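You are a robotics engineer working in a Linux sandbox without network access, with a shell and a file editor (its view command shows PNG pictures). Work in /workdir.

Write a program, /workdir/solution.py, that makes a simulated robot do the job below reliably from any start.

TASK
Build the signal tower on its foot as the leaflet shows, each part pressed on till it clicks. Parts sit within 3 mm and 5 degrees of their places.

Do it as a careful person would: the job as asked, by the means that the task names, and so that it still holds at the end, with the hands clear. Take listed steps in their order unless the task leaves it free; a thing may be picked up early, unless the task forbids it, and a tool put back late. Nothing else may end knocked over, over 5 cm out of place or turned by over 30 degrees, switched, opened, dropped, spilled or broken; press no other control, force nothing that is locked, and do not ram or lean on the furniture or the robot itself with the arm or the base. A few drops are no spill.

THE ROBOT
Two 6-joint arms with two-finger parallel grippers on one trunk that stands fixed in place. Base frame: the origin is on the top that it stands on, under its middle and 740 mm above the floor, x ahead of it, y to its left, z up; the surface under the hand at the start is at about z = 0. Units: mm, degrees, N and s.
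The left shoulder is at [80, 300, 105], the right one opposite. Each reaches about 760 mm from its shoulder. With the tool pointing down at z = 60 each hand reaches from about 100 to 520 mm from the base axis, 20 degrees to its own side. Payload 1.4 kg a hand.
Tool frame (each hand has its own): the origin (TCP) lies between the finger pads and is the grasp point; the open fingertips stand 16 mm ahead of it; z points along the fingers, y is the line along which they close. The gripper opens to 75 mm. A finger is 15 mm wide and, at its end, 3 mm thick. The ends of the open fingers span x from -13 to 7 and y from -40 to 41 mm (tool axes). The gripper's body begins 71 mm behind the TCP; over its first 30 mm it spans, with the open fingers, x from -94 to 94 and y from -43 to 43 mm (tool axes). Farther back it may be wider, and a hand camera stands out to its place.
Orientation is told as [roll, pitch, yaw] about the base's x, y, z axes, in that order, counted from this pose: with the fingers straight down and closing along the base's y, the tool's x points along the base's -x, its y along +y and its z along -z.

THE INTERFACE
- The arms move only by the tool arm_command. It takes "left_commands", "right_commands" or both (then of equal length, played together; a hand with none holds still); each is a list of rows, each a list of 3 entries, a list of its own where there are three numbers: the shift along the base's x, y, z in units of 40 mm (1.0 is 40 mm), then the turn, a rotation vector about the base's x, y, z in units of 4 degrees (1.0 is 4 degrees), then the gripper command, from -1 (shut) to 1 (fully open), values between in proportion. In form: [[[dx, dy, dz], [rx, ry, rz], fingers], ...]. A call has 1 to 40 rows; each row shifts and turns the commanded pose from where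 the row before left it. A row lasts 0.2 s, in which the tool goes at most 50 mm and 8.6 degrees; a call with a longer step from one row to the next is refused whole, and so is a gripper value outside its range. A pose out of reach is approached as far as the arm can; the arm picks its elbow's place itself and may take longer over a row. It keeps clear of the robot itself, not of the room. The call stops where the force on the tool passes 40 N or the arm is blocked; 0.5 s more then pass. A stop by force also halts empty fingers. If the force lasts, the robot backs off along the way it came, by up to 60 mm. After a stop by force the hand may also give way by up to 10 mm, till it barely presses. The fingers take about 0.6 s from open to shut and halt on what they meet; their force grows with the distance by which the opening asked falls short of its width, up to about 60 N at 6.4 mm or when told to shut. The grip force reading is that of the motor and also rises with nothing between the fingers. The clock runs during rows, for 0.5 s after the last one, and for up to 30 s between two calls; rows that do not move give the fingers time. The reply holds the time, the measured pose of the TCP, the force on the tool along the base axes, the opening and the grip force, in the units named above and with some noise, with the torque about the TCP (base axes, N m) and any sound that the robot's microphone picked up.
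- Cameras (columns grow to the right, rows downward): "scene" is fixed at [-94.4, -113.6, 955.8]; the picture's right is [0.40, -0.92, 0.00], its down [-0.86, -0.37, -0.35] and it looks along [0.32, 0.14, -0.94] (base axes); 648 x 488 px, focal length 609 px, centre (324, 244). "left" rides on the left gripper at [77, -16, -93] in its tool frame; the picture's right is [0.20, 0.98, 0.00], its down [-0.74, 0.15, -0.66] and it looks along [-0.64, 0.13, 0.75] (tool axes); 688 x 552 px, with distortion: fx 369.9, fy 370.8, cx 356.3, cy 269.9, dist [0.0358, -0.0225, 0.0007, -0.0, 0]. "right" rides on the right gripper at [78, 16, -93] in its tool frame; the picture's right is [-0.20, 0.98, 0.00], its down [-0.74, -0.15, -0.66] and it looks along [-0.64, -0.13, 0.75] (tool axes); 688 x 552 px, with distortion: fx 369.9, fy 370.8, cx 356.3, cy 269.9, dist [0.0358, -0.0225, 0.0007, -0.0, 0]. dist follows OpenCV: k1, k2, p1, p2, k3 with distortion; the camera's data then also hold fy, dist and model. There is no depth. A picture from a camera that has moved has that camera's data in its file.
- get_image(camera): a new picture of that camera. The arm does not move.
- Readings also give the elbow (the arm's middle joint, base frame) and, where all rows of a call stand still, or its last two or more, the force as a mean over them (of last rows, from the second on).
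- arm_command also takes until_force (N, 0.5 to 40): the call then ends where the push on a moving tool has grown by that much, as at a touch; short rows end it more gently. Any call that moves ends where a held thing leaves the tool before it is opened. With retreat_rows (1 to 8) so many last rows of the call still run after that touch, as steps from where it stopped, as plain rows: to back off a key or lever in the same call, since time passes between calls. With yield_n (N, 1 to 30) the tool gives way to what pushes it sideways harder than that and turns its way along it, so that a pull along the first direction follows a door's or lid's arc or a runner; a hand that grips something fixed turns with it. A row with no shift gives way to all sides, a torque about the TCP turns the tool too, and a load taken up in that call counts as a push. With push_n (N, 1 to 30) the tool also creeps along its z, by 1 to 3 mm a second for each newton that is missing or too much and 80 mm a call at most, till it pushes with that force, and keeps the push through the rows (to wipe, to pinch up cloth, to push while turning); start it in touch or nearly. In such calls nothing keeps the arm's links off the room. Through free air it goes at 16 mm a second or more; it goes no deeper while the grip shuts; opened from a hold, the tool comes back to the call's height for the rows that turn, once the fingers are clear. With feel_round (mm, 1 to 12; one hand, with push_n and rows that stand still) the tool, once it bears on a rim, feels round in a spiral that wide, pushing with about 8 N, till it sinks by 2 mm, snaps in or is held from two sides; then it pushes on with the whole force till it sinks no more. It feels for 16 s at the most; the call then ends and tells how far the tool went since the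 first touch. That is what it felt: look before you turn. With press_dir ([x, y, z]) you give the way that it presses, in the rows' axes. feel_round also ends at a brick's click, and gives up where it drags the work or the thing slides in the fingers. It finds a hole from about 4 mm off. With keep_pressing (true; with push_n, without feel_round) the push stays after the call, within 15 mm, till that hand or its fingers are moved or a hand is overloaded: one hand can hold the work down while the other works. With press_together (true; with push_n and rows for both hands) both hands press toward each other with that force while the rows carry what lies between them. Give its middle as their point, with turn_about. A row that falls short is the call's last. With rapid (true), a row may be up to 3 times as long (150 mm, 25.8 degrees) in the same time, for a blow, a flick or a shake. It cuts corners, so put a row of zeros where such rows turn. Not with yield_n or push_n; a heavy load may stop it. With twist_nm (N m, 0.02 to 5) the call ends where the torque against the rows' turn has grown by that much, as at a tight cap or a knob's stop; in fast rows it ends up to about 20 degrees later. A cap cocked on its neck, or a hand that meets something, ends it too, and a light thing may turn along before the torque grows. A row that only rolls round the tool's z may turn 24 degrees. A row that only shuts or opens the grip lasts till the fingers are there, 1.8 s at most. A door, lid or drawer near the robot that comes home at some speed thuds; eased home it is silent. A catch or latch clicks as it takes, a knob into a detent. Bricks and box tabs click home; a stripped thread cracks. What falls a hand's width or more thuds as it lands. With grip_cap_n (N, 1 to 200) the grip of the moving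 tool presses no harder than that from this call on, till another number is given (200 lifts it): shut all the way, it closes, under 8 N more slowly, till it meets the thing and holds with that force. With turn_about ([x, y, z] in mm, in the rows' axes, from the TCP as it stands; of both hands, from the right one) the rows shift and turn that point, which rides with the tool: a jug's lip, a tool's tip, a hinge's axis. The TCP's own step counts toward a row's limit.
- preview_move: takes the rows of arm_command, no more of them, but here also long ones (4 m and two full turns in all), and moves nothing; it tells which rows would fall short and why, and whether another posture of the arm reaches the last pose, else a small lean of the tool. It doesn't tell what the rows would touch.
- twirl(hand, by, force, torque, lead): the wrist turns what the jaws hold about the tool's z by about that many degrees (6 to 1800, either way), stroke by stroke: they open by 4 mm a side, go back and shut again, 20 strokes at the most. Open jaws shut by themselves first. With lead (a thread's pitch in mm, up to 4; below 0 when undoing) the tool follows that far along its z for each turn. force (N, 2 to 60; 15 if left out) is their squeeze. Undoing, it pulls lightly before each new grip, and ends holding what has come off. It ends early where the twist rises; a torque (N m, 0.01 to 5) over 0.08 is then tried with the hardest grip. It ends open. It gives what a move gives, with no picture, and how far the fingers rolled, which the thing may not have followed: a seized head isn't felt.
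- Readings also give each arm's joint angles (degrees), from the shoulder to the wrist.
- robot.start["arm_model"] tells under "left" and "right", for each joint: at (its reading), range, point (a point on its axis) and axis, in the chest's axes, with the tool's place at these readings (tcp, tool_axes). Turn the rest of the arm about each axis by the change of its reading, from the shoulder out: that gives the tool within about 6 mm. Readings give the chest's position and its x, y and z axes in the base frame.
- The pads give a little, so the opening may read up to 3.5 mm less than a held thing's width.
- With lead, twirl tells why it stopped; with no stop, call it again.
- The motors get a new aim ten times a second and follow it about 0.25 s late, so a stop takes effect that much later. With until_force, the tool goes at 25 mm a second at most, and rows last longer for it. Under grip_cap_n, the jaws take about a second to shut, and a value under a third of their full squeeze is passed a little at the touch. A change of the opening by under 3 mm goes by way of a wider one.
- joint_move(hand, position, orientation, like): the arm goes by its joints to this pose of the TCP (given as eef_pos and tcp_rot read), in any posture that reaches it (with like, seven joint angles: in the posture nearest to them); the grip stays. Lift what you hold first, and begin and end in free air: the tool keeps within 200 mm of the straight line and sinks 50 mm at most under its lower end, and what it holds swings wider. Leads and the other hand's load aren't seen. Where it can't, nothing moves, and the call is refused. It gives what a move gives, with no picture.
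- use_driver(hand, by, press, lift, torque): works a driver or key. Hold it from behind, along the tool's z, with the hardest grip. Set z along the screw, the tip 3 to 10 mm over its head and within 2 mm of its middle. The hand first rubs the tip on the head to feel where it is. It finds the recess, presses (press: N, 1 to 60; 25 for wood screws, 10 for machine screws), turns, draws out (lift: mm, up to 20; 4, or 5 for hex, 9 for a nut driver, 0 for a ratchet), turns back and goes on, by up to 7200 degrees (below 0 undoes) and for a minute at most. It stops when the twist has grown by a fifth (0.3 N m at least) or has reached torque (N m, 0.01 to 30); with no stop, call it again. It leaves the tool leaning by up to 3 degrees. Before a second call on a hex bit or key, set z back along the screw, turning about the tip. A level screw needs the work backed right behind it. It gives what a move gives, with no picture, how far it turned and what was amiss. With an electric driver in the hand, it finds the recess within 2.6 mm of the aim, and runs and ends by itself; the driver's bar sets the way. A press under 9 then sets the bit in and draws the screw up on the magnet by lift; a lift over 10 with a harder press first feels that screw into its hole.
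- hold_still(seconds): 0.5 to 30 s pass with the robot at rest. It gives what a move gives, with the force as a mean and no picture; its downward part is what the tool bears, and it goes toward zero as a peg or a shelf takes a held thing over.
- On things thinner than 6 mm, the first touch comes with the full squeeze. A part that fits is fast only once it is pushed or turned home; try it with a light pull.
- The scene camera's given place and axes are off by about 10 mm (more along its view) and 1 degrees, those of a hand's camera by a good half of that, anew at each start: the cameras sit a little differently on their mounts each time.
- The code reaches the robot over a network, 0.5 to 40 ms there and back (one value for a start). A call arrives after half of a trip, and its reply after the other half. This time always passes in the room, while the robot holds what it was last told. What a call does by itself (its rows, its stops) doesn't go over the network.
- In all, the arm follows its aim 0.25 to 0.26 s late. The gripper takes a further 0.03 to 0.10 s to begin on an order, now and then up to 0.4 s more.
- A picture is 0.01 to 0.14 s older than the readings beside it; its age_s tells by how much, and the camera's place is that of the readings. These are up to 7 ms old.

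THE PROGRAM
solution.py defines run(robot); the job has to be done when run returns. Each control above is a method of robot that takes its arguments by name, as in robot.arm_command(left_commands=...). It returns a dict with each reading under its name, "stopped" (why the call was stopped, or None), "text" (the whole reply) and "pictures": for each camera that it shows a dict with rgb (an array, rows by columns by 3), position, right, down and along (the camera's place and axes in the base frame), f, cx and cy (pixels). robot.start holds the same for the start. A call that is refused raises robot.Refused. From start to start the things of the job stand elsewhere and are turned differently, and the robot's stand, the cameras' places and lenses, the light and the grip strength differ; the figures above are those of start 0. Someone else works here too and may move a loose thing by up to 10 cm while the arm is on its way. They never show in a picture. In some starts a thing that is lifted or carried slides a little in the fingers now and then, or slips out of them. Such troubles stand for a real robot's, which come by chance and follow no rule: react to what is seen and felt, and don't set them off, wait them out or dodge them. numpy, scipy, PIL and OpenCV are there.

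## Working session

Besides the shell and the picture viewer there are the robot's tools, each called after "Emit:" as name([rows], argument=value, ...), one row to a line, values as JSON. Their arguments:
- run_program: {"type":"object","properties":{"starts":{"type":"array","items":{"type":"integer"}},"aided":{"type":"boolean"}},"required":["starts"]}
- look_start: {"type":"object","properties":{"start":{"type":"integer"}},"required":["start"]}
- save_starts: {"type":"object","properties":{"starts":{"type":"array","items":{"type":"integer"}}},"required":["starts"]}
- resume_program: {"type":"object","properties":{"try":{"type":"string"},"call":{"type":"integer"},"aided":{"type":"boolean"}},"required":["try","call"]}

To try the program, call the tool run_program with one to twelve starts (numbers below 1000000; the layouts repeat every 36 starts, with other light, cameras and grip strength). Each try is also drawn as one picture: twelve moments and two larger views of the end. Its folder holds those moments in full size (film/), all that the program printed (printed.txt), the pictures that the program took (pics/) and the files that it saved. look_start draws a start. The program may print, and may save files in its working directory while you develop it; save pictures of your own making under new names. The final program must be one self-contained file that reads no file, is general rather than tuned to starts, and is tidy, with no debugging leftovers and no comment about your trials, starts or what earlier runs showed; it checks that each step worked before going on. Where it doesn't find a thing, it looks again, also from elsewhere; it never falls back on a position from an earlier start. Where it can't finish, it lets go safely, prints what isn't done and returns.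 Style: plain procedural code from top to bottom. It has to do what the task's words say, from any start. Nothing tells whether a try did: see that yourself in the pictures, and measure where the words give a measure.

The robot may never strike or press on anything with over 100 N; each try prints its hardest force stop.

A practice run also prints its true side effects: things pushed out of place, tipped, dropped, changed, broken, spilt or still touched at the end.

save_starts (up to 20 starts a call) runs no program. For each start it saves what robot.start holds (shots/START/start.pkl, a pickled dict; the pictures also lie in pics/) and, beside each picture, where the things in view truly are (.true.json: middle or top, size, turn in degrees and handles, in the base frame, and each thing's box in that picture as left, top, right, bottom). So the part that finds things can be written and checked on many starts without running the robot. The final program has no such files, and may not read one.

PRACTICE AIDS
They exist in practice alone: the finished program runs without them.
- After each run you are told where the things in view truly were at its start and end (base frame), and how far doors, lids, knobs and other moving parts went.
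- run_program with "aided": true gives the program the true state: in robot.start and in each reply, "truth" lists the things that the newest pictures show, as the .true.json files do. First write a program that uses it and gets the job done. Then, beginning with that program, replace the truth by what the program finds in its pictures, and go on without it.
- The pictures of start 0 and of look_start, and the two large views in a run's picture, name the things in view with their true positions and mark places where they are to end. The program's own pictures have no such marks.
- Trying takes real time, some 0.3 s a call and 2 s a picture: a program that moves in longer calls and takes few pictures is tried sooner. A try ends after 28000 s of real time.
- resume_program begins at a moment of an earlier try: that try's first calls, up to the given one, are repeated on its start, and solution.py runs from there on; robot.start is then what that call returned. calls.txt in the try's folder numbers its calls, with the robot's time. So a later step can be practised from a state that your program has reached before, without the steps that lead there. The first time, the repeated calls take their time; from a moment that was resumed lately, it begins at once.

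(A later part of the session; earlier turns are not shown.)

```bash
cd /workdir && cat src/c_fit.py src/d_find.py
```

```text
# ---------------------------------------------------------------- fitting shapes to pictures

def view_of(picture):
    """A picture with its camera, ready for measuring."""
    u, _, vt = np.linalg.svd(np.array([picture['right'], picture['down'], picture['along']], float))
    image = cv2.GaussianBlur(np.log(picture['rgb'].astype(np.float32) + 25), (0, 0), 0.8)
    return dict(image=image, mask=np.zeros(image.shape[:2], np.float32),
                p=np.array(picture['position'], float), R=u @ vt,
                f=np.array([picture['f'], picture.get('fy', picture['f'])]),
                c=np.array([picture['cx'], picture['cy']]) - 0.5,
                dist=np.array(picture.get('dist', np.zeros(5)), float))


def project(view, P):
    Q = (P - view['p']) @ view['R'].T
    x, y = Q[..., 0] / np.maximum(Q[..., 2], 5), Q[..., 1] / np.maximum(Q[..., 2], 5)
    k1, k2, p1, p2, k3 = view['dist']
    r2 = np.minimum(x * x + y * y, 2)
    k = 1 + r2 * (k1 + r2 * (k2 + r2 * k3))
    bent = [x * k + 2 * p1 * x * y + p2 * (r2 + 2 * x * x), y * k + p1 * (r2 + 2 * y * y) + 2 * p2 * x * y]
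    return np.stack(bent, -1) * view['f'] + view['c']


def sample(image, uv, outside=None):
    """The image's values at any array of pixel positions."""
    flat = uv.reshape(-1, 2).astype(np.float32)
    grid = np.vstack([flat, np.zeros((-len(flat) % 1024, 2), np.float32)]).reshape(-1, 1024, 2)
    border = cv2.BORDER_REPLICATE if outside is None else cv2.BORDER_CONSTANT
    out = cv2.remap(image, grid, None, cv2.INTER_LINEAR, borderMode=border, borderValue=outside or 0)
    return out.reshape(-1, *image.shape[2:])[:len(flat)].reshape(*uv.shape[:-1], *image.shape[2:])


def in_sight(view, uv):
    return sample(view['mask'], uv, outside=1) < 0.01


def masked(view, P):
    """The view with the hull of these points blanked out."""
    mask = view['mask'].copy()
    cv2.fillConvexPoly(mask, cv2.convexHull(project(view, P).astype(np.int32)), 1)
    return dict(view, mask=mask)


def circle(r, z, step=2.0, x=0, y=0):
    """Points (x, y, z) and tangents along a level circle."""
    t = np.linspace(0, 2 * np.pi, max(int(2 * np.pi * r / step), 8), endpoint=False)
    return np.c_[x + r * np.cos(t), y + r * np.sin(t), 0 * t + z, -np.sin(t), np.cos(t), 0 * t]


def line(a, b, step=2.0):
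    d = np.subtract(b, a)
    count = max(int(norm(d) / step), 1)
    return np.c_[a + np.outer((np.arange(count) + 0.5) / count, d), np.tile(unit(d), (count, 1))]


def polygon(corners, step):
    return np.vstack([line(corners[i - 1], corners[i], step) for i in range(len(corners))])


def tower_shape(count):
    """The visible top of a tower of so many parts, with its origin on the next seat."""
    names = (['foot'] + ORDER[:count])[-4:]
    shape = dict(solids=[], rings=[])
    z = -sum(kind_of(name)['rise'] for name in names)
    for name in names:
        kind, shown = kind_of(name), None if name == names[-1] else 1
        shape['solids'] += [(r, low + z, high + z) for r, low, high in kind['solids'][:shown]]
        shape['rings'] += [(r, height + z) for r, height in kind['rings'][:shown]]
        if name == 'foot':
            corners = np.array([(1, 1), (-1, 1), (-1, -1), (1, -1)])
            screws = [circle(4.45, z + 6.2, 1.5, *(32.5 * corner)) for corner in corners]
            plate = polygon(np.c_[39.7 * corners, np.full(4, z + 5.8)], 4)
            label = polygon(np.c_[corners * [4.6, 20.4] - [28.3, 0], np.full(4, z + 6)], 3)
            shape['marks'] = np.vstack(screws + [plate, label])
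        z += kind['rise']
    return shape


def with_dome(E, eye, step, radius, height, middle):
    """Edge points with the skyline of a flattened ball on top of them, less those that the ball hides."""
    scale, rim = np.array([radius, radius, height]), E[:, 2].max()
    e = (eye - middle * UP) / scale
    skyline = circle(np.sqrt(1 - 1 / (e @ e)), 1 / norm(e), step / radius).reshape(-1, 2, 3)
    skyline = skyline @ between(UP, unit(e)).T * scale
    skyline = np.c_[skyline[:, 0] + middle * UP, unit(skyline[:, 1])]
    shown = (E[:, 2] < rim) | (E[:, :2] @ eye[:2] > 0) | ((E[:, :3] - middle * UP) / scale @ e > 1)
    return np.vstack([E[shown], skyline[skyline[:, 2] > rim]])


def outline(shape, eye, step):
    """Points and tangents of the edges of a shape that show from eye (in the shape's own frame)."""
    lines = [circle(r, z, step) for r, z in shape['rings']] + [shape.get('marks', np.zeros((0, 6)))]
    for r, low, high in shape['solids']:
        half = np.arccos(r / max(norm(eye[:2]), r))
        for t in np.arctan2(eye[1], eye[0]) + np.array([-half, half]):
            x, y = r * np.cos(t), r * np.sin(t)
            lines.append(line((x, y, low + 0.5), (x, y, high - 0.5), step))
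    E = np.vstack(lines)
    if 'dome' in shape:
        E = with_dome(E, eye, step, *shape['dome'])
    P, ray = E[:, :3], eye - E[:, :3] + 1e-6
    a, b = norm(ray[:, :2]) ** 2, (ray[:, :2] * P[:, :2]).sum(1)
    shown = np.ones(len(E), bool)
    for r, low, high in shape['solids']:
        root = np.sqrt(np.maximum(b * b - a * (norm(P[:, :2]) ** 2 - (r - 0.3) ** 2), 0))
        ends = (np.array([[low + 0.1], [high - 0.3]]) - P[:, 2]) / ray[:, 2]
        enter = np.maximum(np.maximum((-b - root) / a, ends.min(0)), 1e-3)
        shown &= np.minimum((root - b) / a, ends.max(0)) < enter + 1e-3
    return E[shown]


def edge_pixels(view, E):
    """Where these edge points are in the picture, and the normals of the edges there."""
    uv = project(view, E[:, :3])
    along = unit(project(view, E[:, :3] + 0.2 * E[:, 3:]) - uv)
    return uv, along[:, ::-1] * [1, -1]


def placed(view, shape, p, R, step=2.0):
    """The edge points of a shape at a pose that are in sight: in space, in pixels, and their normals."""
    E = outline(shape, (view['p'] - p) @ R, step)
    E = np.c_[E[:, :3] @ R.T + p, E[:, 3:] @ R.T]
    uv, normal = edge_pixels(view, E)
    keep = in_sight(view, uv)
    return E[keep, :3], uv[keep], normal[keep]


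def nearest_edges(view, uv, normal, reach):
    """For each pixel, how far along its normal the best edge lies, and how strong that is."""
    offsets = np.arange(-reach - 1.5, reach + 1.6, 0.5)
    across = uv[:, None] + normal[:, None] * offsets[:, None]
    along = normal[:, None, ::-1] * [1, -1]
    profile = sum(sample(view['image'], across + s * along) for s in (-1.5, 0, 1.5)) / 3
    slope, offsets = norm(profile[:, 2:] - profile[:, :-2]), offsets[2:-2]
    before, here, after = slope[:, :-2], slope[:, 1:-1], slope[:, 2:]
    worth = np.sqrt(here) * ((here >= after) & (here > before)) * np.exp(-0.5 * (offsets / (0.6 * reach + 0.5)) ** 2)
    best = np.arange(len(uv)), worth.argmax(1)
    curve = np.minimum(before[best] - 2 * here[best] + after[best], -1e-6)
    offset = offsets[best[1]] + 0.25 * np.clip((before[best] - after[best]) / curve, -1, 1)
    return offset, here[best] * (worth[best] > 0)


def refine(view, shape, p, R, guess, spread, step=2.0):
    """Draws a shape onto the picture's edges; spread tells how far each number of the pose may be from the guess."""
    stiffness = 1 / np.array(spread, float) ** 2
    for reach in (2.5, 2, 1.5, 1.5, 1.5):
        P, uv, normal = placed(view, shape, p, R, step)
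        if len(P) < 20:
            return dict(p=p, R=R, share=0, score=0)
        offset, strength = nearest_edges(view, uv, normal, reach)
        moves = np.array([0 * P + e for e in np.eye(3)] + [np.cross(e, P - p) * np.pi / 180 for e in R.T])
        J = ((project(view, P + 0.1 * moves) - uv) * normal).sum(2).T * 10
        back, x = np.r_[guess[0] - p, turn_of(R.T @ guess[1])], np.zeros(6)
        for _ in range(6):
            weight = 0.5 * np.clip(strength / 0.1, 0, 1) ** 2 / (1 + ((offset - J @ x) / (0.5 * reach)) ** 2) ** 2
            x = np.linalg.solve(J.T @ (J * weight[:, None]) + np.diag(stiffness),
                                J.T @ (weight * offset) + stiffness * back)
        p, R = p + x[:3], R @ turn(x[3:])
    miss = np.abs(offset - J @ x)
    votes = np.sqrt(np.minimum(strength / 0.25, 1)) / (1 + (miss / 0.75) ** 2)
    return dict(p=p, R=R, share=np.mean((miss < 0.9) & (strength > 0.025)),
                score=(votes.sum() - 0.3 * stiffness @ (back - x) ** 2) / np.sqrt(len(P)))


def edge_scores(view, image, uv, normal, reach):
    """From -1 to 1: how well the picture's edges run across these normals."""
    along = normal[..., ::-1] * [1, -1]
    good, bad = (norm(sample(image, uv + reach * d) - sample(image, uv - reach * d)) for d in (normal, along))
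    return (good - bad) / (good + bad + 0.06) * in_sight(view, uv)


def rough_places(view, shape, p, R, span, depth):
    """The few places within span sideways and depth along its axis where a shape suits the picture best."""
    P, _, normal = placed(view, shape, p, R, 3.0)
    if len(P) < 15:
        return []
    pitch = max(2, span / 60)
    steps = np.arange(-span, span + 0.1, pitch)
    shifts = np.array([(x, y, z) for z in np.linspace(-depth, depth, 1 + 2 * int(np.ceil(depth / 9)))
                       for x in steps for y in steps if x * x + y * y <= span * span]) @ R.T
    pixels = pitch * view['f'][0] / norm(p - view['p'])
    image = cv2.GaussianBlur(view['image'], (0, 0), max(0.35 * pixels, 0.3))
    scores = edge_scores(view, image, project(view, P + shifts[:, None]), normal, max(pixels / 2, 1)).mean(1)
    places = []
    while len(places) < 5 and scores.max() > -1:
        places.append(p + shifts[scores.argmax()])
        scores[norm(np.cross(p + shifts - places[-1], unit(places[-1] - view['p']))) < 3 * pitch] = -1
    return places


def edge_windows(view):
    """For eight directions and each pixel, the window round it of how much an edge runs across that direction."""
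    gx, gy = cv2.Sobel(view['image'], -1, 1, 0, ksize=1), cv2.Sobel(view['image'], -1, 0, 1, ksize=1)
    xx, xy, yy = ((a * b) @ np.ones(3, np.float32) for a, b in ((gx, gx), (gx, gy), (gy, gy)))
    maps = []
    for t in np.arange(8) * np.pi / 4:
        bias = (xx - yy) / 2 * float(np.cos(t)) + xy * float(np.sin(t))
        slope = np.sqrt(np.abs((xx + yy) / 2 + bias)) - np.sqrt(np.abs((xx + yy) / 2 - bias))
        ridge = np.sqrt(np.clip((slope - cv2.GaussianBlur(np.maximum(slope, 0), (0, 0), 2)) / 0.15, 0, 1))
        maps.append(np.pad(cv2.GaussianBlur(ridge, (0, 0), 0.8) * (1 - view['mask']), WINDOW))
    return np.lib.stride_tricks.sliding_window_view(np.array(maps), (2 * WINDOW + 1,) * 2, axis=(1, 2))


def close_poses(view, windows, shape, p, R, depth, tilt):
    """Tries a shape at all distances, tilts and small shifts near a pose: the best (score, p, R) of each distance."""
    P, _, normal = placed(view, shape, p, R, 3.0)
    if len(P) < 15:
        return []
    direction = np.round(np.arctan2(normal[:, 1], normal[:, 0]) * 8 / np.pi).astype(int) % 8
    steps, middle = np.linspace(-tilt, tilt, 7), P.mean(0)
    spins = steps[1::2] if 'marks' in shape else [0]
    turns = turn([R @ (a, b, c) for a in steps for b in steps for c in spins if np.hypot(a, b) < 1.1 * tilt])
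    poses = []
    for far in np.linspace(-depth, depth, 11):
        centre = middle + far * unit(middle - view['p'])
        uv = project(view, centre + (P - middle) @ turns.transpose(0, 2, 1))
        uv = np.clip(uv.round(), 0, np.subtract(view['mask'].shape[::-1], 1)).astype(int)
        scores = np.array([windows[direction, v, u].sum(0) for u, v in uv.transpose(0, 2, 1)])
        k, v, u = np.unravel_index(scores.argmax(), scores.shape)
        ray = unit(centre - view['p'])
        moves = unit(view['R'][:2] - np.outer(view['R'][:2] @ ray, ray))
        shift = np.linalg.solve((project(view, centre + moves) - project(view, centre)).T, [u - WINDOW, v - WINDOW])
        poses.append((scores.max() / np.sqrt(len(P)), centre + shift @ moves + turns[k] @ (p - middle), turns[k] @ R))
    return poses


def locate(view, shape, p, R, span, tilt):
    """The best fit of a shape that lies within span (mm) and tilt (degrees) of a guessed pose."""
    windows, depth = edge_windows(view), min(span, 18)
    places = rough_places(view, shape, p, R, span, depth) if span > 6 else []
    poses = sum((close_poses(view, windows, shape, place, R, depth, tilt) for place in places + [p]), [])
    fits = [refine(view, shape, *start[1:], (p, R), [span / 4] * 3 + [tilt / 4] * 3)
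            for start in sorted(poses, key=lambda start: -start[0])[:5]]
    return max(fits, key=lambda fit: fit['score'], default=dict(p=p, R=R, share=0, score=0))


# ---------------------------------------------------------------- finding the things

USUAL_EDGES = dict(base=0.65, lamp=0.48, lens=0.6, buzzer=0.45, cap=0.72)   # of a part in full view
HUES = dict(red=(2, -1, -1), yellow=(1.3, 0.7, -2), green=(-1.6, 1.9, -0.3))


def ring_maps(view, xs, ys):
    """For each kind, how well its main edges fit at each place of a grid on the table."""
    step = xs[1] - xs[0]
    dx, dy = np.meshgrid(*[np.arange(-16, 17) * step] * 2, indexing='ij')
    angle, maps = 2 * np.arctan2(dy, dx), {}

    def ring(r, z):
        if (r, z) not in maps:
            uv = project(view, np.stack(np.meshgrid(xs, ys, z, indexing='ij'), -1)[:, :, 0])
            gx, gy = np.gradient(cv2.GaussianBlur(sample(view['image'], uv), (0, 0), 0.6), axis=(0, 1))
            scale = in_sight(view, uv) / ((gx * gx + gy * gy).sum(2) + 0.03 ** 2)
            kernel = np.exp(-0.5 * ((np.hypot(dx, dy) - r) / 1.5) ** 2)
            fields = (gx * gx - gy * gy).sum(2) * scale, (2 * gx * gy).sum(2) * scale
            maps[r, z] = sum(cv2.filter2D(field, -1, kernel * wave(angle) / kernel.sum())
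                             for field, wave in zip(fields, (np.cos, np.sin)))
        return maps[r, z]

    return {kind: (ring(25, 0) + ring(25, KINDS[kind]['solids'][0][2]) + ring(20, top)) / 3
            for kind, top in (('base', 27), ('lamp', 15), ('lens', 35), ('cap', 15))}


def above(value, limit, width):
    """A soft test of value > limit, from 0 to 1."""
    return np.clip(0.5 + (value - limit) / (2 * width), 0, 1)


def judge(view, kind, p):
    """How well the colours suit each part of this kind standing at p: name -> 0 to 1."""
    eye, top, height = view['p'] - p, KINDS[kind]['solids'][0][2], KINDS[kind]['height']

    def colours(*rings, near_side=False):
        P = np.vstack([circle(r, z)[:, :3] for r, z in rings])
        if near_side:
            P = P[unit(P[:, :2]) @ unit(eye[:2]) > 0.2]
        uv = project(view, P + p)
        return sample(view['image'], uv)[in_sight(view, uv)]

    table = colours((35, 0), (41, 0), near_side=True)
    skin = np.vstack([colours((22.5, top), (18, top + 4)), colours((25, top / 3), (25, top / 1.5), near_side=True)])
    middle, band = colours((3, height - 1)), colours((10, height - 1))
    if min(len(table), len(skin), len(middle), len(band)) < 5:
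        return {}
    table, skin, middle, band = (c - np.median(table, 0) for c in (table, skin, middle, band))
    light, middle_light, band_light = (np.median(c.mean(1)) for c in (skin, middle, band))
    if kind == 'base':
        return {'black base': above(-light, 0.3, 0.1) * above(0.25, np.ptp(np.median(skin, 0)), 0.08)
                * above(band_light - light, 0.2, 0.1)}
    if kind in ('buzzer', 'cap'):
        red, _, blue = np.median(band, 0)
        grey = above(0.16, np.ptp(np.median(band, 0)), 0.05) * above(0.14, np.median(np.abs(table)), 0.05)
        white = above(band_light + 2 * (red - blue), 0.11, 0.05)
        if kind == 'cap':
            return {'white cap': grey * white}
        return {'grey buzzer': grey * (1 - white) * above(0.03, light, 0.04) * above(band_light, -0.25, 0.08)}
    tint = np.median(skin[np.argsort(np.ptp(skin, axis=1))[-len(skin) // 3:]], 0)
    vivid = np.ptp(tint)
    filled = above(np.ptp(np.median(middle, 0)) / (vivid + 0.05), 0.45, 0.15) * above(middle_light - light, -0.1, 0.1)
    hue = max(HUES, key=lambda colour: unit(np.array(HUES[colour])) @ tint)
    if kind == 'lamp':
        return {hue + ' lamp': filled * above(np.ptp(np.median(skin, 0)), 0.2, 0.08)}
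    hollow = (1 - filled) * above(-middle_light, 0.2, 0.1)
    glare = 0.8 * above(light, 0, 0.1) * above(0.2, vivid, 0.05)        # hides the colour of a lens
    return {colour + ' lens': hollow * max(glare, (colour == hue) * above(vivid, 0.12, 0.08)) for colour in HUES}


def find_parts(view, low, high):
    """The upright parts that a view shows between two corners of the table: name -> (score, place)."""
    xs, ys = np.arange(low[0], high[0], 2.0), np.arange(low[1], high[1], 2.0)
    grid = np.stack(np.meshgrid(xs, ys, 0, indexing='ij'), -1)[:, :, 0]
    maps = ring_maps(view, xs, ys)
    maps['buzzer'] = maps['base']
    peaks, readings, found = np.max(list(maps.values()), 0), [], {}
    for _ in range(16):
        if peaks.max() < 0.3:
            break
        distance = norm(grid - grid.reshape(-1, 3)[peaks.argmax()])
        peaks[distance < 48] = 0
        for kind, scores in maps.items():
            p = grid[distance < 30][scores[distance < 30].argmax()]
            p = refine(view, KINDS[kind], p, np.eye(3), (p, np.eye(3)), (10, 10, 1, 0.3, 0.3, 1), 3.0)['p']
            uv, normal = edge_pixels(view, outline(KINDS[kind], view['p'] - p, 2.0) + np.r_[p, 0, 0, 0])
            reach = max(1, 0.7 * view['f'][0] / norm(p - view['p']))
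            edges = edge_scores(view, view['image'], uv, normal, reach).mean() / USUAL_EDGES[kind]
            readings += [(suits * edges, name, p * [1, 1, 0]) for name, suits in judge(view, kind, p).items()]
    for score, name, p in sorted(readings, key=lambda reading: -reading[0]):
        if score > 0.55 and name not in found and all(norm(p - other) > 48 for _, other in found.values()):
            found[name] = score, p
    return found


def board_corners(board):
    """The corners of a leaflet's face; board is the middle of its front edge (x, y) and its yaw."""
    depth, half, height = BOARD
    face = np.array([(0, -half, 0), (0, half, 0), (depth, half, height), (depth, -half, height)])
    return face @ turn(board[2] * UP).T + [board[0], board[1], 0]


def find_board(view, y_low, y_high):
    """The best fit of a standing leaflet, by its edges and its warm paper: (score, board)."""
    shifts = np.array([(x, y, 0) for x in range(310, 560, 4) for y in range(y_low, y_high, 8)])
    best = (0, None)
    for yaw in range(-9, 10, 2):
        corners = board_corners((0, 0, yaw))
        E = polygon(corners, 24)
        inward = np.cross(unit(np.cross(corners[1] - corners[0], corners[3] - corners[0])), E[:, 3:])
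        inner, outer = (project(view, E[:, :3] + s * inward + shifts[:, None]) for s in (6, -6))
        step = sample(view['image'], inner) - sample(view['image'], outer)
        votes = np.clip((step[..., 0] - step[..., 2]) / 0.08, -1, 1) + np.clip(step.mean(2) / 0.15, -0.3, 0.5)
        scores = (votes * in_sight(view, inner) * in_sight(view, outer)).mean(1)
        if scores.max() > best[0]:
            best = scores.max(), (*shifts[scores.argmax(), :2], yaw)
    return best


def without_robot(view, hands):
    """The view with the robot's fixed parts and these arms blanked out."""
    for x, y in [(0, 0)] + [arm_base(hand) for hand in HANDS]:
        view = masked(view, np.vstack([circle(36, z, 8, x, y)[:, :3] for z in (0, 90)]))
    for hand in hands:
        centres, radii = body(hand, joint_angles(hand)[None], S['reply'][hand + '_finger_gap'])
        for p, r in zip(centres[0], radii):
            depth = (p - view['p']) @ view['R'][2]
            if depth > 2 * r:
                cv2.circle(view['mask'], project(view, p).astype(int).tolist(), int(0.6 * r * view['f'][0] / depth), 1, -1)
    return view
```

```bash
cd /workdir && cat src/e_move.py src/f_look.py
```

```text
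# ---------------------------------------------------------------- moving

def reading(hand):
    """The TCP and the tool's axes as the motors tell them."""
    R = Rotation.from_euler('xyz', S['reply'][hand + '_tcp_rot'], degrees=True).as_matrix() @ DOWN
    return np.array(S['reply'][hand + '_eef_pos']), R


def pose(hand):
    """The TCP and the tool's axes, set right by what the hand's camera saw last."""
    (p, R), (offset, bend) = reading(hand), S['error'][hand]
    return p + offset, R @ bend


def ask(control, **arguments):
    """Calls a control of the robot, and counts the joints that are heard to click home or to let go."""
    try:
        reply = getattr(S['robot'], control)(**arguments)
    except S['robot'].Refused as refusal:
        raise RuntimeError(f'the robot refused a call: {refusal}') from None
    heard = ' '.join(re.findall(r'heard:(.*)', reply['text']))
    S['clicks'] += heard.count('snap') - heard.count('pop')
    S['sounds'] += heard.count('snap') + heard.count('pop')
    return reply


def send(hand, shifts, turns):
    """Plays rows of shifts and turns, and checks that the arm got through with what it holds."""
    grip = 2 * S['grip'][hand] / OPEN - 1
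    rows = [[(shift / 40).tolist(), (spin / 4).tolist(), grip] for shift, spin in zip(shifts, turns)]
    S['hand'] = hand
    for first in range(0, len(rows), 40):
        S['reply'] = ask('arm_command', **{hand + '_commands': rows[first:first + 40]})
        if S['held'] and S['held']['hand'] == hand and S['reply'][hand + '_finger_gap'] < 40:
            lost, S['held'] = S['held']['name'], None
            raise RuntimeError(f'the {lost} slipped out of the fingers')
        if S['reply']['stopped'] or 'out of reach' in S['reply']['text']:
            raise RuntimeError(f"the {hand} arm stopped: {S['reply']['stopped'] or 'out of reach'}")


def nudge(hand, shift, spin=(0, 0, 0), pace=15):
    """Moves the commanded pose in a straight line, by at most pace a row."""
    count = 1 + int(max(norm(shift) / pace, norm(spin) / 4))
    send(hand, [np.divide(shift, count)] * count, [np.divide(spin, count)] * count)


def reach(hand, p, R, within=1.5, pace=15):
    """Goes straight to a pose, and makes up for what the soft joints fall short or overshoot."""
    p_now, R_now = pose(hand)
    nudge(hand, p - p_now, turn_of(R @ R_now.T), pace)
    for _ in range(5):
        miss = p - pose(hand)[0]
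        if norm(miss[:2]) < within and abs(miss[2]) < max(within, 1.2):
            break
        if norm(miss) > 15 or S['reply'][hand + '_force'][2] > 12:
            raise RuntimeError(f'something holds the {hand} hand back')
        nudge(hand, 0.7 * miss, pace=1.5)


def fingers(hand, gap):
    S['grip'][hand] = gap
    send(hand, np.zeros((3, 3)), np.zeros((3, 3)))


def go_to_angles(hand, goal, lean):
    held = S['held'] if S['held'] and S['held']['hand'] == hand else None
    load = None
    if held:
        P = np.vstack([circle(15, z, 15)[:, :3] for z in (10, kind_of(held['name'])['height'] - 10)])
        load = np.c_[P @ held['R'].T + held['p'], np.full(len(P), 10)]
    path = route(hand, goal, lean, load)
    if path is None:
        raise RuntimeError(f'the {hand} arm has no clear way')
    _, _, p, R = forward(hand, path)
    effort = np.maximum(norm(np.diff(p, axis=0)) / 28, norm(turn_of(R[1:] @ R[:-1].transpose(0, 2, 1))) / 6)
    progress = np.r_[0, np.cumsum(effort + 1e-6)]
    times = np.linspace(0, progress[-1], 2 + int(progress[-1]))
    _, _, p, R = forward(hand, np.transpose([np.interp(times, progress, column) for column in path.T]))
    p[0], R[0] = pose(hand)
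    send(hand, np.diff(p, axis=0), turn_of(R[1:] @ R[:-1].transpose(0, 2, 1)))


def park(hand):
    if norm((joint_angles(hand) - S['park'][hand]) * REACH_OF_JOINTS) > 30:
        go_to_angles(hand, S['park'][hand], 20)


def travel(hand, p, yaw, lean):
    """Takes the fingertips to a point above the low things, with the other arm out of the way."""
    park(other_hand(hand))
    R = attitude(yaw, lean)
    angles, slack = inverse(hand, (p - R @ PAD)[None], R[None])
    if slack[0] < 0:
        raise RuntimeError(f'the {hand} hand does not reach {p.round()}')
    go_to_angles(hand, angles[0], lean)


# ---------------------------------------------------------------- looking

# Corners of a finger (x, y beyond its pad, z), and its edges that the hand's camera shows:
# (corner, corner, 1 on the camera's side or -1 on the other, number of points).
FINGER = np.array([[4.9, 17.3, -36.1], [4.5, 7.3, -11], [4.2, 2.6, 16.8], [3.3, 0.1, 16.9], [-7.8, 0.6, 18],
                   [-20.7, 0.7, 4], [-43.5, 2.2, -21.2], [-6.6, -0.1, 16.3], [-19, -0.1, 2], [-36.7, 1.1, -17.7]])
FINGER_EDGES = [(0, 1, 1, 14), (1, 2, 1, 12), (2, 3, 1, 3), (3, 7, 1, 4), (7, 8, 1, 10), (8, 9, 1, 10),
                (0, 1, -1, 14), (1, 2, -1, 12), (2, 3, -1, 3), (3, 4, -1, 5), (4, 5, -1, 10), (5, 6, -1, 8)]


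def calibrate(hand, picture):
    """Finds where the hand's camera truly sits in the tool frame, from the outline of the open fingers.

    Gives the share of the outline that lies on edges of the picture.
    """
    view, (p, R) = view_of(picture), reading(hand)
    view.update(p=(view['p'] - p) @ R, R=view['R'] @ R)
    E = []
    for a, b, side, count in FINGER_EDGES:
        side *= HANDS[hand]
        edge = line(FINGER[a], FINGER[b], norm(FINGER[b] - FINGER[a]) / (count + 0.1))
        edge[:, 1] += S['reply'][hand + '_finger_gap'] / 2
        E.append(edge * [1, side, 1, -side, -1, -side])
    E = np.vstack(E)

    def moved(x):
        return dict(view, p=view['p'] + x[:3] @ view['R'], R=turn(x[3:]) @ view['R'])

    def fitted(x):
        stiffness = 1 / np.array([4, 4, 8, 0.5, 0.5, 0.5]) ** 2
        for span in (6, 4, 3, 2, 2, 1.5):
            uv, normal = edge_pixels(moved(x), E)
            offset, strength = nearest_edges(view, uv, normal, span)
            J = np.transpose([((project(moved(x + d), E[:, :3]) - uv) * normal).sum(1) for d in np.eye(6) / 100]) * 100
            weight = np.clip(strength / 0.15, 0, 1) ** 2 / (1 + (offset / (0.4 * span)) ** 2)
            x = x + np.linalg.solve(J.T @ (J * weight[:, None]) + np.diag(stiffness),
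                                    J.T @ (weight * offset) - stiffness * x)
        return np.mean((np.abs(offset) < 1) & (strength > 0.03)), moved(x)

    normal, grey, starts = edge_pixels(view, E)[1], view['image'].mean(2), []
    for depth in range(-24, 25, 3):
        shifts = np.array([(x, y, depth) for x in np.arange(-16, 16.1, 0.8) for y in np.arange(-16, 16.1, 0.8)])
        uv = project(view, E[:, :3] - (shifts @ view['R'])[:, None])
        scores = np.clip(sample(grey, uv + 3 * normal) - sample(grey, uv - 3 * normal), -0.1, 0.2).mean(1)
        starts.append((scores.max(), np.r_[shifts[scores.argmax()], 0, 0, 0]))
    share, best = max((fitted(x) for _, x in sorted(starts, key=lambda start: -start[0])[:4]), key=lambda fit: fit[0])
    S['mount'][hand] = best['p'], best['R']
    return share


def on_hand(view, hand):
    """The view with its camera where the hand now is."""
    (p, R), (place, axes) = pose(hand), S['mount'][hand]
    return dict(view, p=p + R @ place, R=axes @ R.T)


def look(hand):
    return on_hand(view_of(ask('get_image', camera=hand)['pictures'][hand]), hand)


def level(hand, fit, known, axes):
    """Sets the hand's pose right by a fitted upright thing whose place is known along some axes; gives that place."""
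    (p, R), (offset, bend) = pose(hand), S['error'][hand]
    righting = between(fit['R'][:, 2], UP)
    place = p + righting @ (fit['p'] - p)
    shift = (known - place) * axes
    S['error'][hand] = offset + shift, turn(turn_of(bend @ R.T @ righting @ R))
    return place + shift


def note(found):
    """Takes sightings of parts on the table into the map."""
    done = ORDER[:S['built']] + ([S['held']['name']] if S['held'] else [])
    for name, (score, p) in found.items():
        news = name not in S['parts'] and all(norm(q - p) > 35 for q in S['parts'].values())
        if name not in done and norm(p - S['foot']) > 55 and (score > 0.85 or news):
            S['parts'] = {other: q for other, q in S['parts'].items() if norm(q - p) > 35}
            S['parts'][name] = p
            S['right limit'] = min(S['right limit'], p[1] - 150)


def table_only(view, hands):
    """The view without the robot, the leaflets and the tower."""
    view = without_robot(view, hands)
    for board in S['boards']:
        view = masked(view, board_corners(board))
    return masked(view, np.vstack([circle(RADIUS, z, 8)[:, :3] for z in (0, tower_height(S['built']))]) + S['foot'])


def scene_view():
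    view = view_of(ask('get_image', camera='scene')['pictures']['scene'])
    return dict(view, p=view['p'] + S['scene shift'])


def scan_scene():
    """Adds to the map what the scene camera shows, except where a hand has seen better."""
    found = find_parts(table_only(scene_view(), list(HANDS)), *TABLE)
    note({name: (score, p) for name, (score, p) in found.items()
          if not any(name == wrong and norm(p - q) < 30 for wrong, q in S['not there'])})


def scan_below(hand, view):
    p = pose(hand)[0][:2]
    note(find_parts(table_only(view, [hand]), p - 230, p + 230))


def see_part(hand, view, name, span):
    """Measures a part on the table with the hand's camera, and gives its place."""
    kind = name.split()[-1]
    fit = locate(view, KINDS[kind], S['parts'][name], np.eye(3), span, 6 if span > 10 else 2)
    coloured = kind in ('lamp', 'lens') and span > 10
    if fit['share'] < 0.55 or coloured and judge(view, kind, fit['p']).get(name, 0) < 0.5:
        S['not there'].append((name, S['parts'].pop(name)))
        scan_below(hand, view)
        raise RuntimeError(f'the {name} is not where it was')
    S['parts'][name] = level(hand, fit, np.zeros(3), UP)
    return S['parts'][name]


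def see_held(hand, view):
    """Measures how the part sits in the fingers; gives the view without it."""
    held, (p, R) = S['held'], pose(hand)
    for span, tilt in ((4, 2), (16, 12)):
        fit = locate(view, kind_of(held['name']), p + R @ held['p'], R @ held['R'], span, tilt)
        if fit['share'] > 0.65:
            break
    if fit['share'] < 0.45:
        raise RuntimeError(f"the {held['name']} does not show between the fingers")
    held.update(p=(fit['p'] - p) @ R, R=turn(turn_of(R.T @ fit['R'])))
    r, low, high = kind_of(held['name'])['solids'][0]
    return masked(view, np.vstack([circle(r + 1, z)[:, :3] for z in (low - 1, high)]) @ fit['R'].T + fit['p'])


def see_tower(hand, view, count, span):
    """Measures the top of a tower of so many parts, and sets the hand's pose right by it."""
    seat = S['foot'] + seat_height(count) * UP
    fit = locate(view, tower_shape(count), seat, np.eye(3), span, 6 if span > 10 else 1.5)
    if fit['share'] < 0.55 and span < 100:
        return see_tower(hand, view, count, 2.5 * span)
    if fit['share'] < 0.55:
        raise RuntimeError('the top of the tower does not show')
    return level(hand, fit, seat, 1)
```

```bash
cd /workdir && cat src/g_job.py
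```

```text
# ---------------------------------------------------------------- planning

def others(*names):
    return [p for name, p in S['parts'].items() if name not in names]


def table_stances(hand, name, place, leans, count, parts, limits=ROOMY):
    return stances(hand, place, (kind_of(name)['grasp'] + 2, HOVER), leans, count, parts, limits)


def tower_stances(hand, count, leans=TOWER_LEANS, limits=ROOMY):
    kind = kind_of(ORDER[count])
    heights = (seat_height(count) + kind['grasp'], tower_height(count) + kind['grasp'] + 25)
    return stances(hand, S['foot'], heights, leans, max(count - 1, 0), others(*ORDER[:count + 1]), limits)


def direct_plan(name, place):
    """The best (comfort, hand, heading, lean) to take a part from a place onto the tower in its turn."""
    count, plans = ORDER.index(name), []
    for hand in HANDS:
        drops = tower_stances(hand, count)
        if drops:
            grasps = table_stances(hand, name, place, list(drops), count, others(*ORDER[:count + 1]))
            plans += [(comfort + drops[lean][0], hand, yaw, lean) for lean, (comfort, yaw) in grasps.items()]
    return max(plans, default=None)


def free_spots(name):
    """Free places on the table in front of the robot, the roomiest and handiest first."""
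    foot, spots = S['foot'], []
    for p in (np.array([x, y, 0.0]) for x in range(100, 421, 20) for y in range(-300, 241, 20)):
        room = min([norm(p - q) for q in others(name)] + [norm(p - foot) - 45]
                   + [norm(p[:2] - q) - 70 for q in [(0, 0)] + [arm_base(hand) for hand in HANDS]]
                   + [to_board(p, board) + 20 for board in S['boards']])
        if room > 80:
            spots.append((min(room, 110) - norm(p - foot) / 10, p))
    return [p for _, p in sorted(spots, key=lambda spot: -spot[0])]


def interim_spot(hand, name, lean):
    """A place and a heading for this hand to put a part down at, so that it can go onto the tower from there."""
    for p in free_spots(name)[:120]:
        drops = table_stances(hand, name, p, [lean], S['built'], others(name))
        if drops and direct_plan(name, p):
            return p, drops[lean][1]
    return None


def relay_plan(name, limits):
    """The best (comfort, hand, heading, lean) to move a part to a handier place."""
    grasps = [(comfort, hand, yaw, lean) for hand in HANDS for lean, (comfort, yaw)
              in table_stances(hand, name, S['parts'][name], TABLE_LEANS, S['built'], others(name), limits).items()]
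    return next((plan for plan in sorted(grasps, reverse=True) if interim_spot(plan[1], name, plan[3])), None)


def next_pick():
    """The part to take next, and how. Parts that are hard to get at are moved while the tower is low."""
    left = ORDER[S['built']:]
    for name in left:
        if name in S['parts'] and not direct_plan(name, S['parts'][name]):
            plan = relay_plan(name, ROOMY) or name == left[0] and relay_plan(name, TIGHT)
            if plan:
                return name, plan
    plan = direct_plan(left[0], S['parts'][left[0]])
    if not plan:
        raise RuntimeError(f'no hand can get at the {left[0]}')
    return left[0], plan


# ---------------------------------------------------------------- the steps of the job

def search(names):
    """Looks from more and more places till these parts are all on the map."""
    scan_scene()
    spots = [np.array([x, y, 0.0]) for x in (200, 340, 40) for y in (-160, 160, -330, 330, 0, -460, 460)]
    for spot in spots:
        if all(name in S['parts'] for name in names):
            return
        hand = 'left' if spot[1] > 0 else 'right'
        views = stances(hand, spot, (125,), (0, 10), S['built'], None, ROOMY)
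        if views:
            lean = max(views, key=lambda lean: views[lean][0])
            fingers(hand, OPEN)
            travel(hand, spot + 125 * UP, views[lean][1], lean)
            scan_scene()
            scan_below(hand, look(hand))


def find_fixtures():
    """Finds the leaflets and the foot in the scene camera's picture; tells whether both showed."""
    view = without_robot(scene_view(), HANDS)
    score, board = find_board(view, -320, 240)
    if score < 0.3:
        return False
    score, next_board = find_board(view, 520, 900)
    S['boards'] = [np.array(board), np.array(next_board if score > 0.4 else (board[0] - 50, 580, 0))]
    view, shape = masked(view, board_corners(board)), tower_shape(0)
    fits = [refine(view, shape, p, np.eye(3), (p, np.eye(3)), (10, 10, 1, 0.3, 0.3, 3))
            for p in rough_places(view, shape, np.array([250, 0, seat_height(0)]), np.eye(3), 220, 0)]
    foot = max(fits, key=lambda fit: fit['score'])
    S['foot'] = foot['p'] * [1, 1, 0]
    return foot['share'] > 0.55


def survey():
    """Finds the leaflets, the foot and the parts, and ties the scene camera and both hands to the foot."""
    if not find_fixtures():
        for hand, side in HANDS.items():
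            nudge(hand, (-130, -40 * side, 60))
        if not find_fixtures():
            raise RuntimeError('the leaflet or the foot does not show')
    scan_scene()
    for hand in HANDS:
        park(hand)
    scan_scene()
    for hand in HANDS:
        travel(hand, S['foot'] + 90 * UP, bearing(hand, S['foot']), 15)
        see_tower(hand, look(hand), 0, 70)
        share = 0.5 if hand == 'right' else 1
        shift = S['error'][hand][0] * [-share, -share, 0]
        S['error'] = {side: (offset + shift * offset.any(), bend) for side, (offset, bend) in S['error'].items()}
        S['scene shift'], S['foot'] = S['scene shift'] + shift, S['foot'] + shift
        S['boards'] = [board + shift for board in S['boards']]
        S['parts'] = {name: p + shift for name, p in S['parts'].items()}
    search(ORDER)


def grasp(hand, name, place, R):
    """Lowers the open fingers round a part that stands at a place, and shuts them on it."""
    lean = tilt_of(R @ DOWN)
    reach(hand, place + grasp_height(name, lean) * UP - R @ PAD, R, 1.2, 8)
    p, R = pose(hand)
    fingers(hand, 0)
    if not 44 < S['reply'][hand + '_finger_gap'] < 53:
        raise RuntimeError(f'the fingers did not close on the {name}')
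    S['held'] = dict(hand=hand, name=name, p=(place - p) @ R, R=R.T)


def held_lean():
    """How the fingers lean when the part that they hold is upright."""
    x, _, z = S['held']['R'][:, 2]
    return np.degrees(np.arctan2(-x, -z))


def pick(hand, name, yaw, lean):
    """Takes a part from the table."""
    R = attitude(yaw, lean)
    S['grip'][hand] = OPEN
    travel(hand, S['parts'][name] + HOVER * UP, yaw, lean)
    place = see_part(hand, look(hand), name, 36)
    for height in (kind_of(name)['height'] + 10, grasp_height(name, lean) + 5):
        p, goal = pose(hand)[0], place + height * UP - R @ PAD
        if norm((goal - p)[:2]) > 5:
            reach(hand, np.r_[goal[:2], p[2]], R, 4)
        reach(hand, goal, R, 2.5)
        place = see_part(hand, look(hand), name, 6)
    grasp(hand, name, place, R)
    del S['parts'][name]
    nudge(hand, HOVER * UP)
    see_held(hand, look(hand))


def bring_held(hand, target, within):
    """Moves the held part, upright, to stand at target."""
    held, (_, R) = S['held'], pose(hand)
    if tilt_of(R @ held['R']) > 1:
        R = between(R @ held['R'][:, 2], UP) @ R
    reach(hand, target - R @ held['p'], R, within, 8)


def let_go(hand):
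    S['held'] = None
    fingers(hand, 66)


def put_down(hand, place, yaw):
    """Sets the held part down on a free place of the table."""
    name = S['held']['name']
    travel(hand, place + (HOVER + kind_of(name)['grasp']) * UP, yaw, held_lean())
    see_held(hand, look(hand))
    bring_held(hand, place + 12 * UP, 2)
    bring_held(hand, place + 1 * UP, 2)
    let_go(hand)
    S['parts'][name] = place
    nudge(hand, HOVER * UP)
    see_part(hand, look(hand), name, 16)


def mount(hand, yaw):
    """Lines the held part up with the tower and lets it go onto the spigot.

    The part does not touch the tower while it is gripped, for a push from the side opens the joints below.
    """
    count, name = S['built'], S['held']['name']
    top, last = tower_height(count) - seat_height(count), 7.5
    travel(hand, S['foot'] + (tower_height(count) + kind_of(name)['grasp'] + 28) * UP, yaw, held_lean())
    seat = see_tower(hand, see_held(hand, look(hand)), count, 30)
    for height in [top + 9] + [13] * (top > 5) + [last] * 5:
        bring_held(hand, seat + height * UP, 0.6 if height == last else 2)
        see_tower(hand, see_held(hand, look(hand)), count, 4)
        p, R = pose(hand)
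        off = p + R @ S['held']['p'] - seat
        if height == last and norm(off[:2]) < 1 and off[2] < last + 2 and tilt_of(R @ S['held']['R']) < 2:
            break
    let_go(hand)
    S['built'] += 1


def see_top(hand, gap):
    """Lifts the fingers over the part that was put on last, sets them to a gap, and measures that part."""
    count, R = S['built'], pose(hand)[1]
    reach(hand, S['foot'] + (tower_height(count) + 10) * UP - R @ TIP, R, 3, 8)
    fingers(hand, gap)
    return locate(look(hand), kind_of(ORDER[count - 1]), S['foot'] + (seat_height(count - 1) + 1) * UP, np.eye(3), 8, 6)


def press(hand, fit):
    """Presses on the tower's top with the fingertips till a joint is heard.

    From the touch on, the aim goes just the way that the arm yields, so that the tower gets no push from the side.
    """
    top, R = fit['p'] + kind_of(ORDER[S['built'] - 1])['height'] * fit['R'][:, 2], pose(hand)[1]
    way, shift, spin = give(hand)
    touch = top + unit(way * [1, 1, 0])
    reach(hand, touch + 4 * UP - R @ TIP, R, 1.2, 4)
    sounds, depth = S['sounds'], 0
    nudge(hand, (touch - R @ TIP - pose(hand)[0]) * UP, pace=2)
    while depth < 26 and S['sounds'] == sounds:
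        p, R = pose(hand)
        if norm((p + R @ TIP - top)[:2]) > 9:
            break
        nudge(hand, -2 * shift, -2 * spin, 2)
        depth += 2
    nudge(hand, depth * shift, depth * spin, 2)
    nudge(hand, 12 * UP, pace=4)


def ease(hand, fit):
    """Lifts the tower's top a little and lets it go: a joint that has opened only clicks again after that."""
    R = pose(hand)[1]
    height = grasp_height(ORDER[S['built'] - 1], tilt_of(R @ DOWN)) + 1
    reach(hand, fit['p'] + height * UP - R @ PAD, R, 0.8, 8)
    fingers(hand, 54)
    fingers(hand, 44)
    start = pose(hand)[0][2]
    for _ in range(8):
        if pose(hand)[0][2] < start + 3.5:
            nudge(hand, 2 * UP, pace=1)
    fingers(hand, 66)


def fasten(hand):
    """Presses the part that was put on last home, and any joint below it that lets go meanwhile."""
    name = ORDER[S['built'] - 1]
    for attempt in range(9):
        if attempt % 2:
            ease(hand, see_top(hand, 66))
        else:
            press(hand, see_top(hand, 33 if name.endswith('lens') else 0))
        if S['clicks'] >= S['built']:
            break


def next_step():
    """Does the next thing that the job needs."""
    held = S['held']
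    if held:
        hand, name, lean = held['hand'], held['name'], held_lean()
        drops = name == ORDER[S['built']] and tower_stances(hand, S['built'], [lean], (3, 2, 7.5))
        if drops:
            mount(hand, drops[lean][1])
            fasten(hand)
        else:
            spot = interim_spot(hand, name, lean)
            if not spot:
                raise RuntimeError(f'there is no place for the {name}')
            put_down(hand, *spot)
        return
    search([ORDER[S['built']]])
    if ORDER[S['built']] not in S['parts']:
        S['not there'] = []
        raise RuntimeError(f"the {ORDER[S['built']]} does not show anywhere")
    name, (_, hand, yaw, lean) = next_pick()
    S['failed'].append((hand, S['parts'][name], yaw, lean))
    pick(hand, name, yaw, lean)
    S['failed'].pop()


def back_off():
    """After a mishap: opens empty fingers and lifts the hand that moved last."""
    hand = S['hand']
    if not S['held']:
        fingers(hand, OPEN)
    if pose(hand)[0][2] < max(90, tower_height(S['built']) + 50):
        nudge(hand, 50 * UP, pace=10)


def begin(robot):
    S.update({'robot': robot, 'reply': robot.start, 'model': robot.start['arm_model'], 'mount': {}, 'park': {},
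              'error': dict.fromkeys(HANDS, (np.zeros(3), np.eye(3))), 'grip': dict.fromkeys(HANDS, OPEN),
              'parts': {}, 'not there': [], 'failed': [], 'scene shift': np.zeros(3), 'right limit': -395,
              'built': 0, 'clicks': 0, 'sounds': 0, 'held': None, 'upset': False, 'hand': 'left'})
    for hand, yaw in (('left', 20), ('right', 0)):
        R = attitude(yaw, 20)
        p = np.r_[arm_base(hand), 190] + turn(yaw * UP)[:, 0] * 210
        S['park'][hand] = inverse(hand, p[None], R[None])[0][0]


def run(robot):
    begin(robot)
    for hand in HANDS:
        calibrate(hand, robot.start['pictures'][hand])
    survey()
    failures = 0
    while S['built'] < len(ORDER) and failures < 6:
        try:
            if S['upset']:
                S['upset'] = False
                back_off()
            next_step()
        except RuntimeError as trouble:
            print(trouble)
            failures += 1
            S['upset'] = True
    for hand in HANDS:
        park(hand)
```

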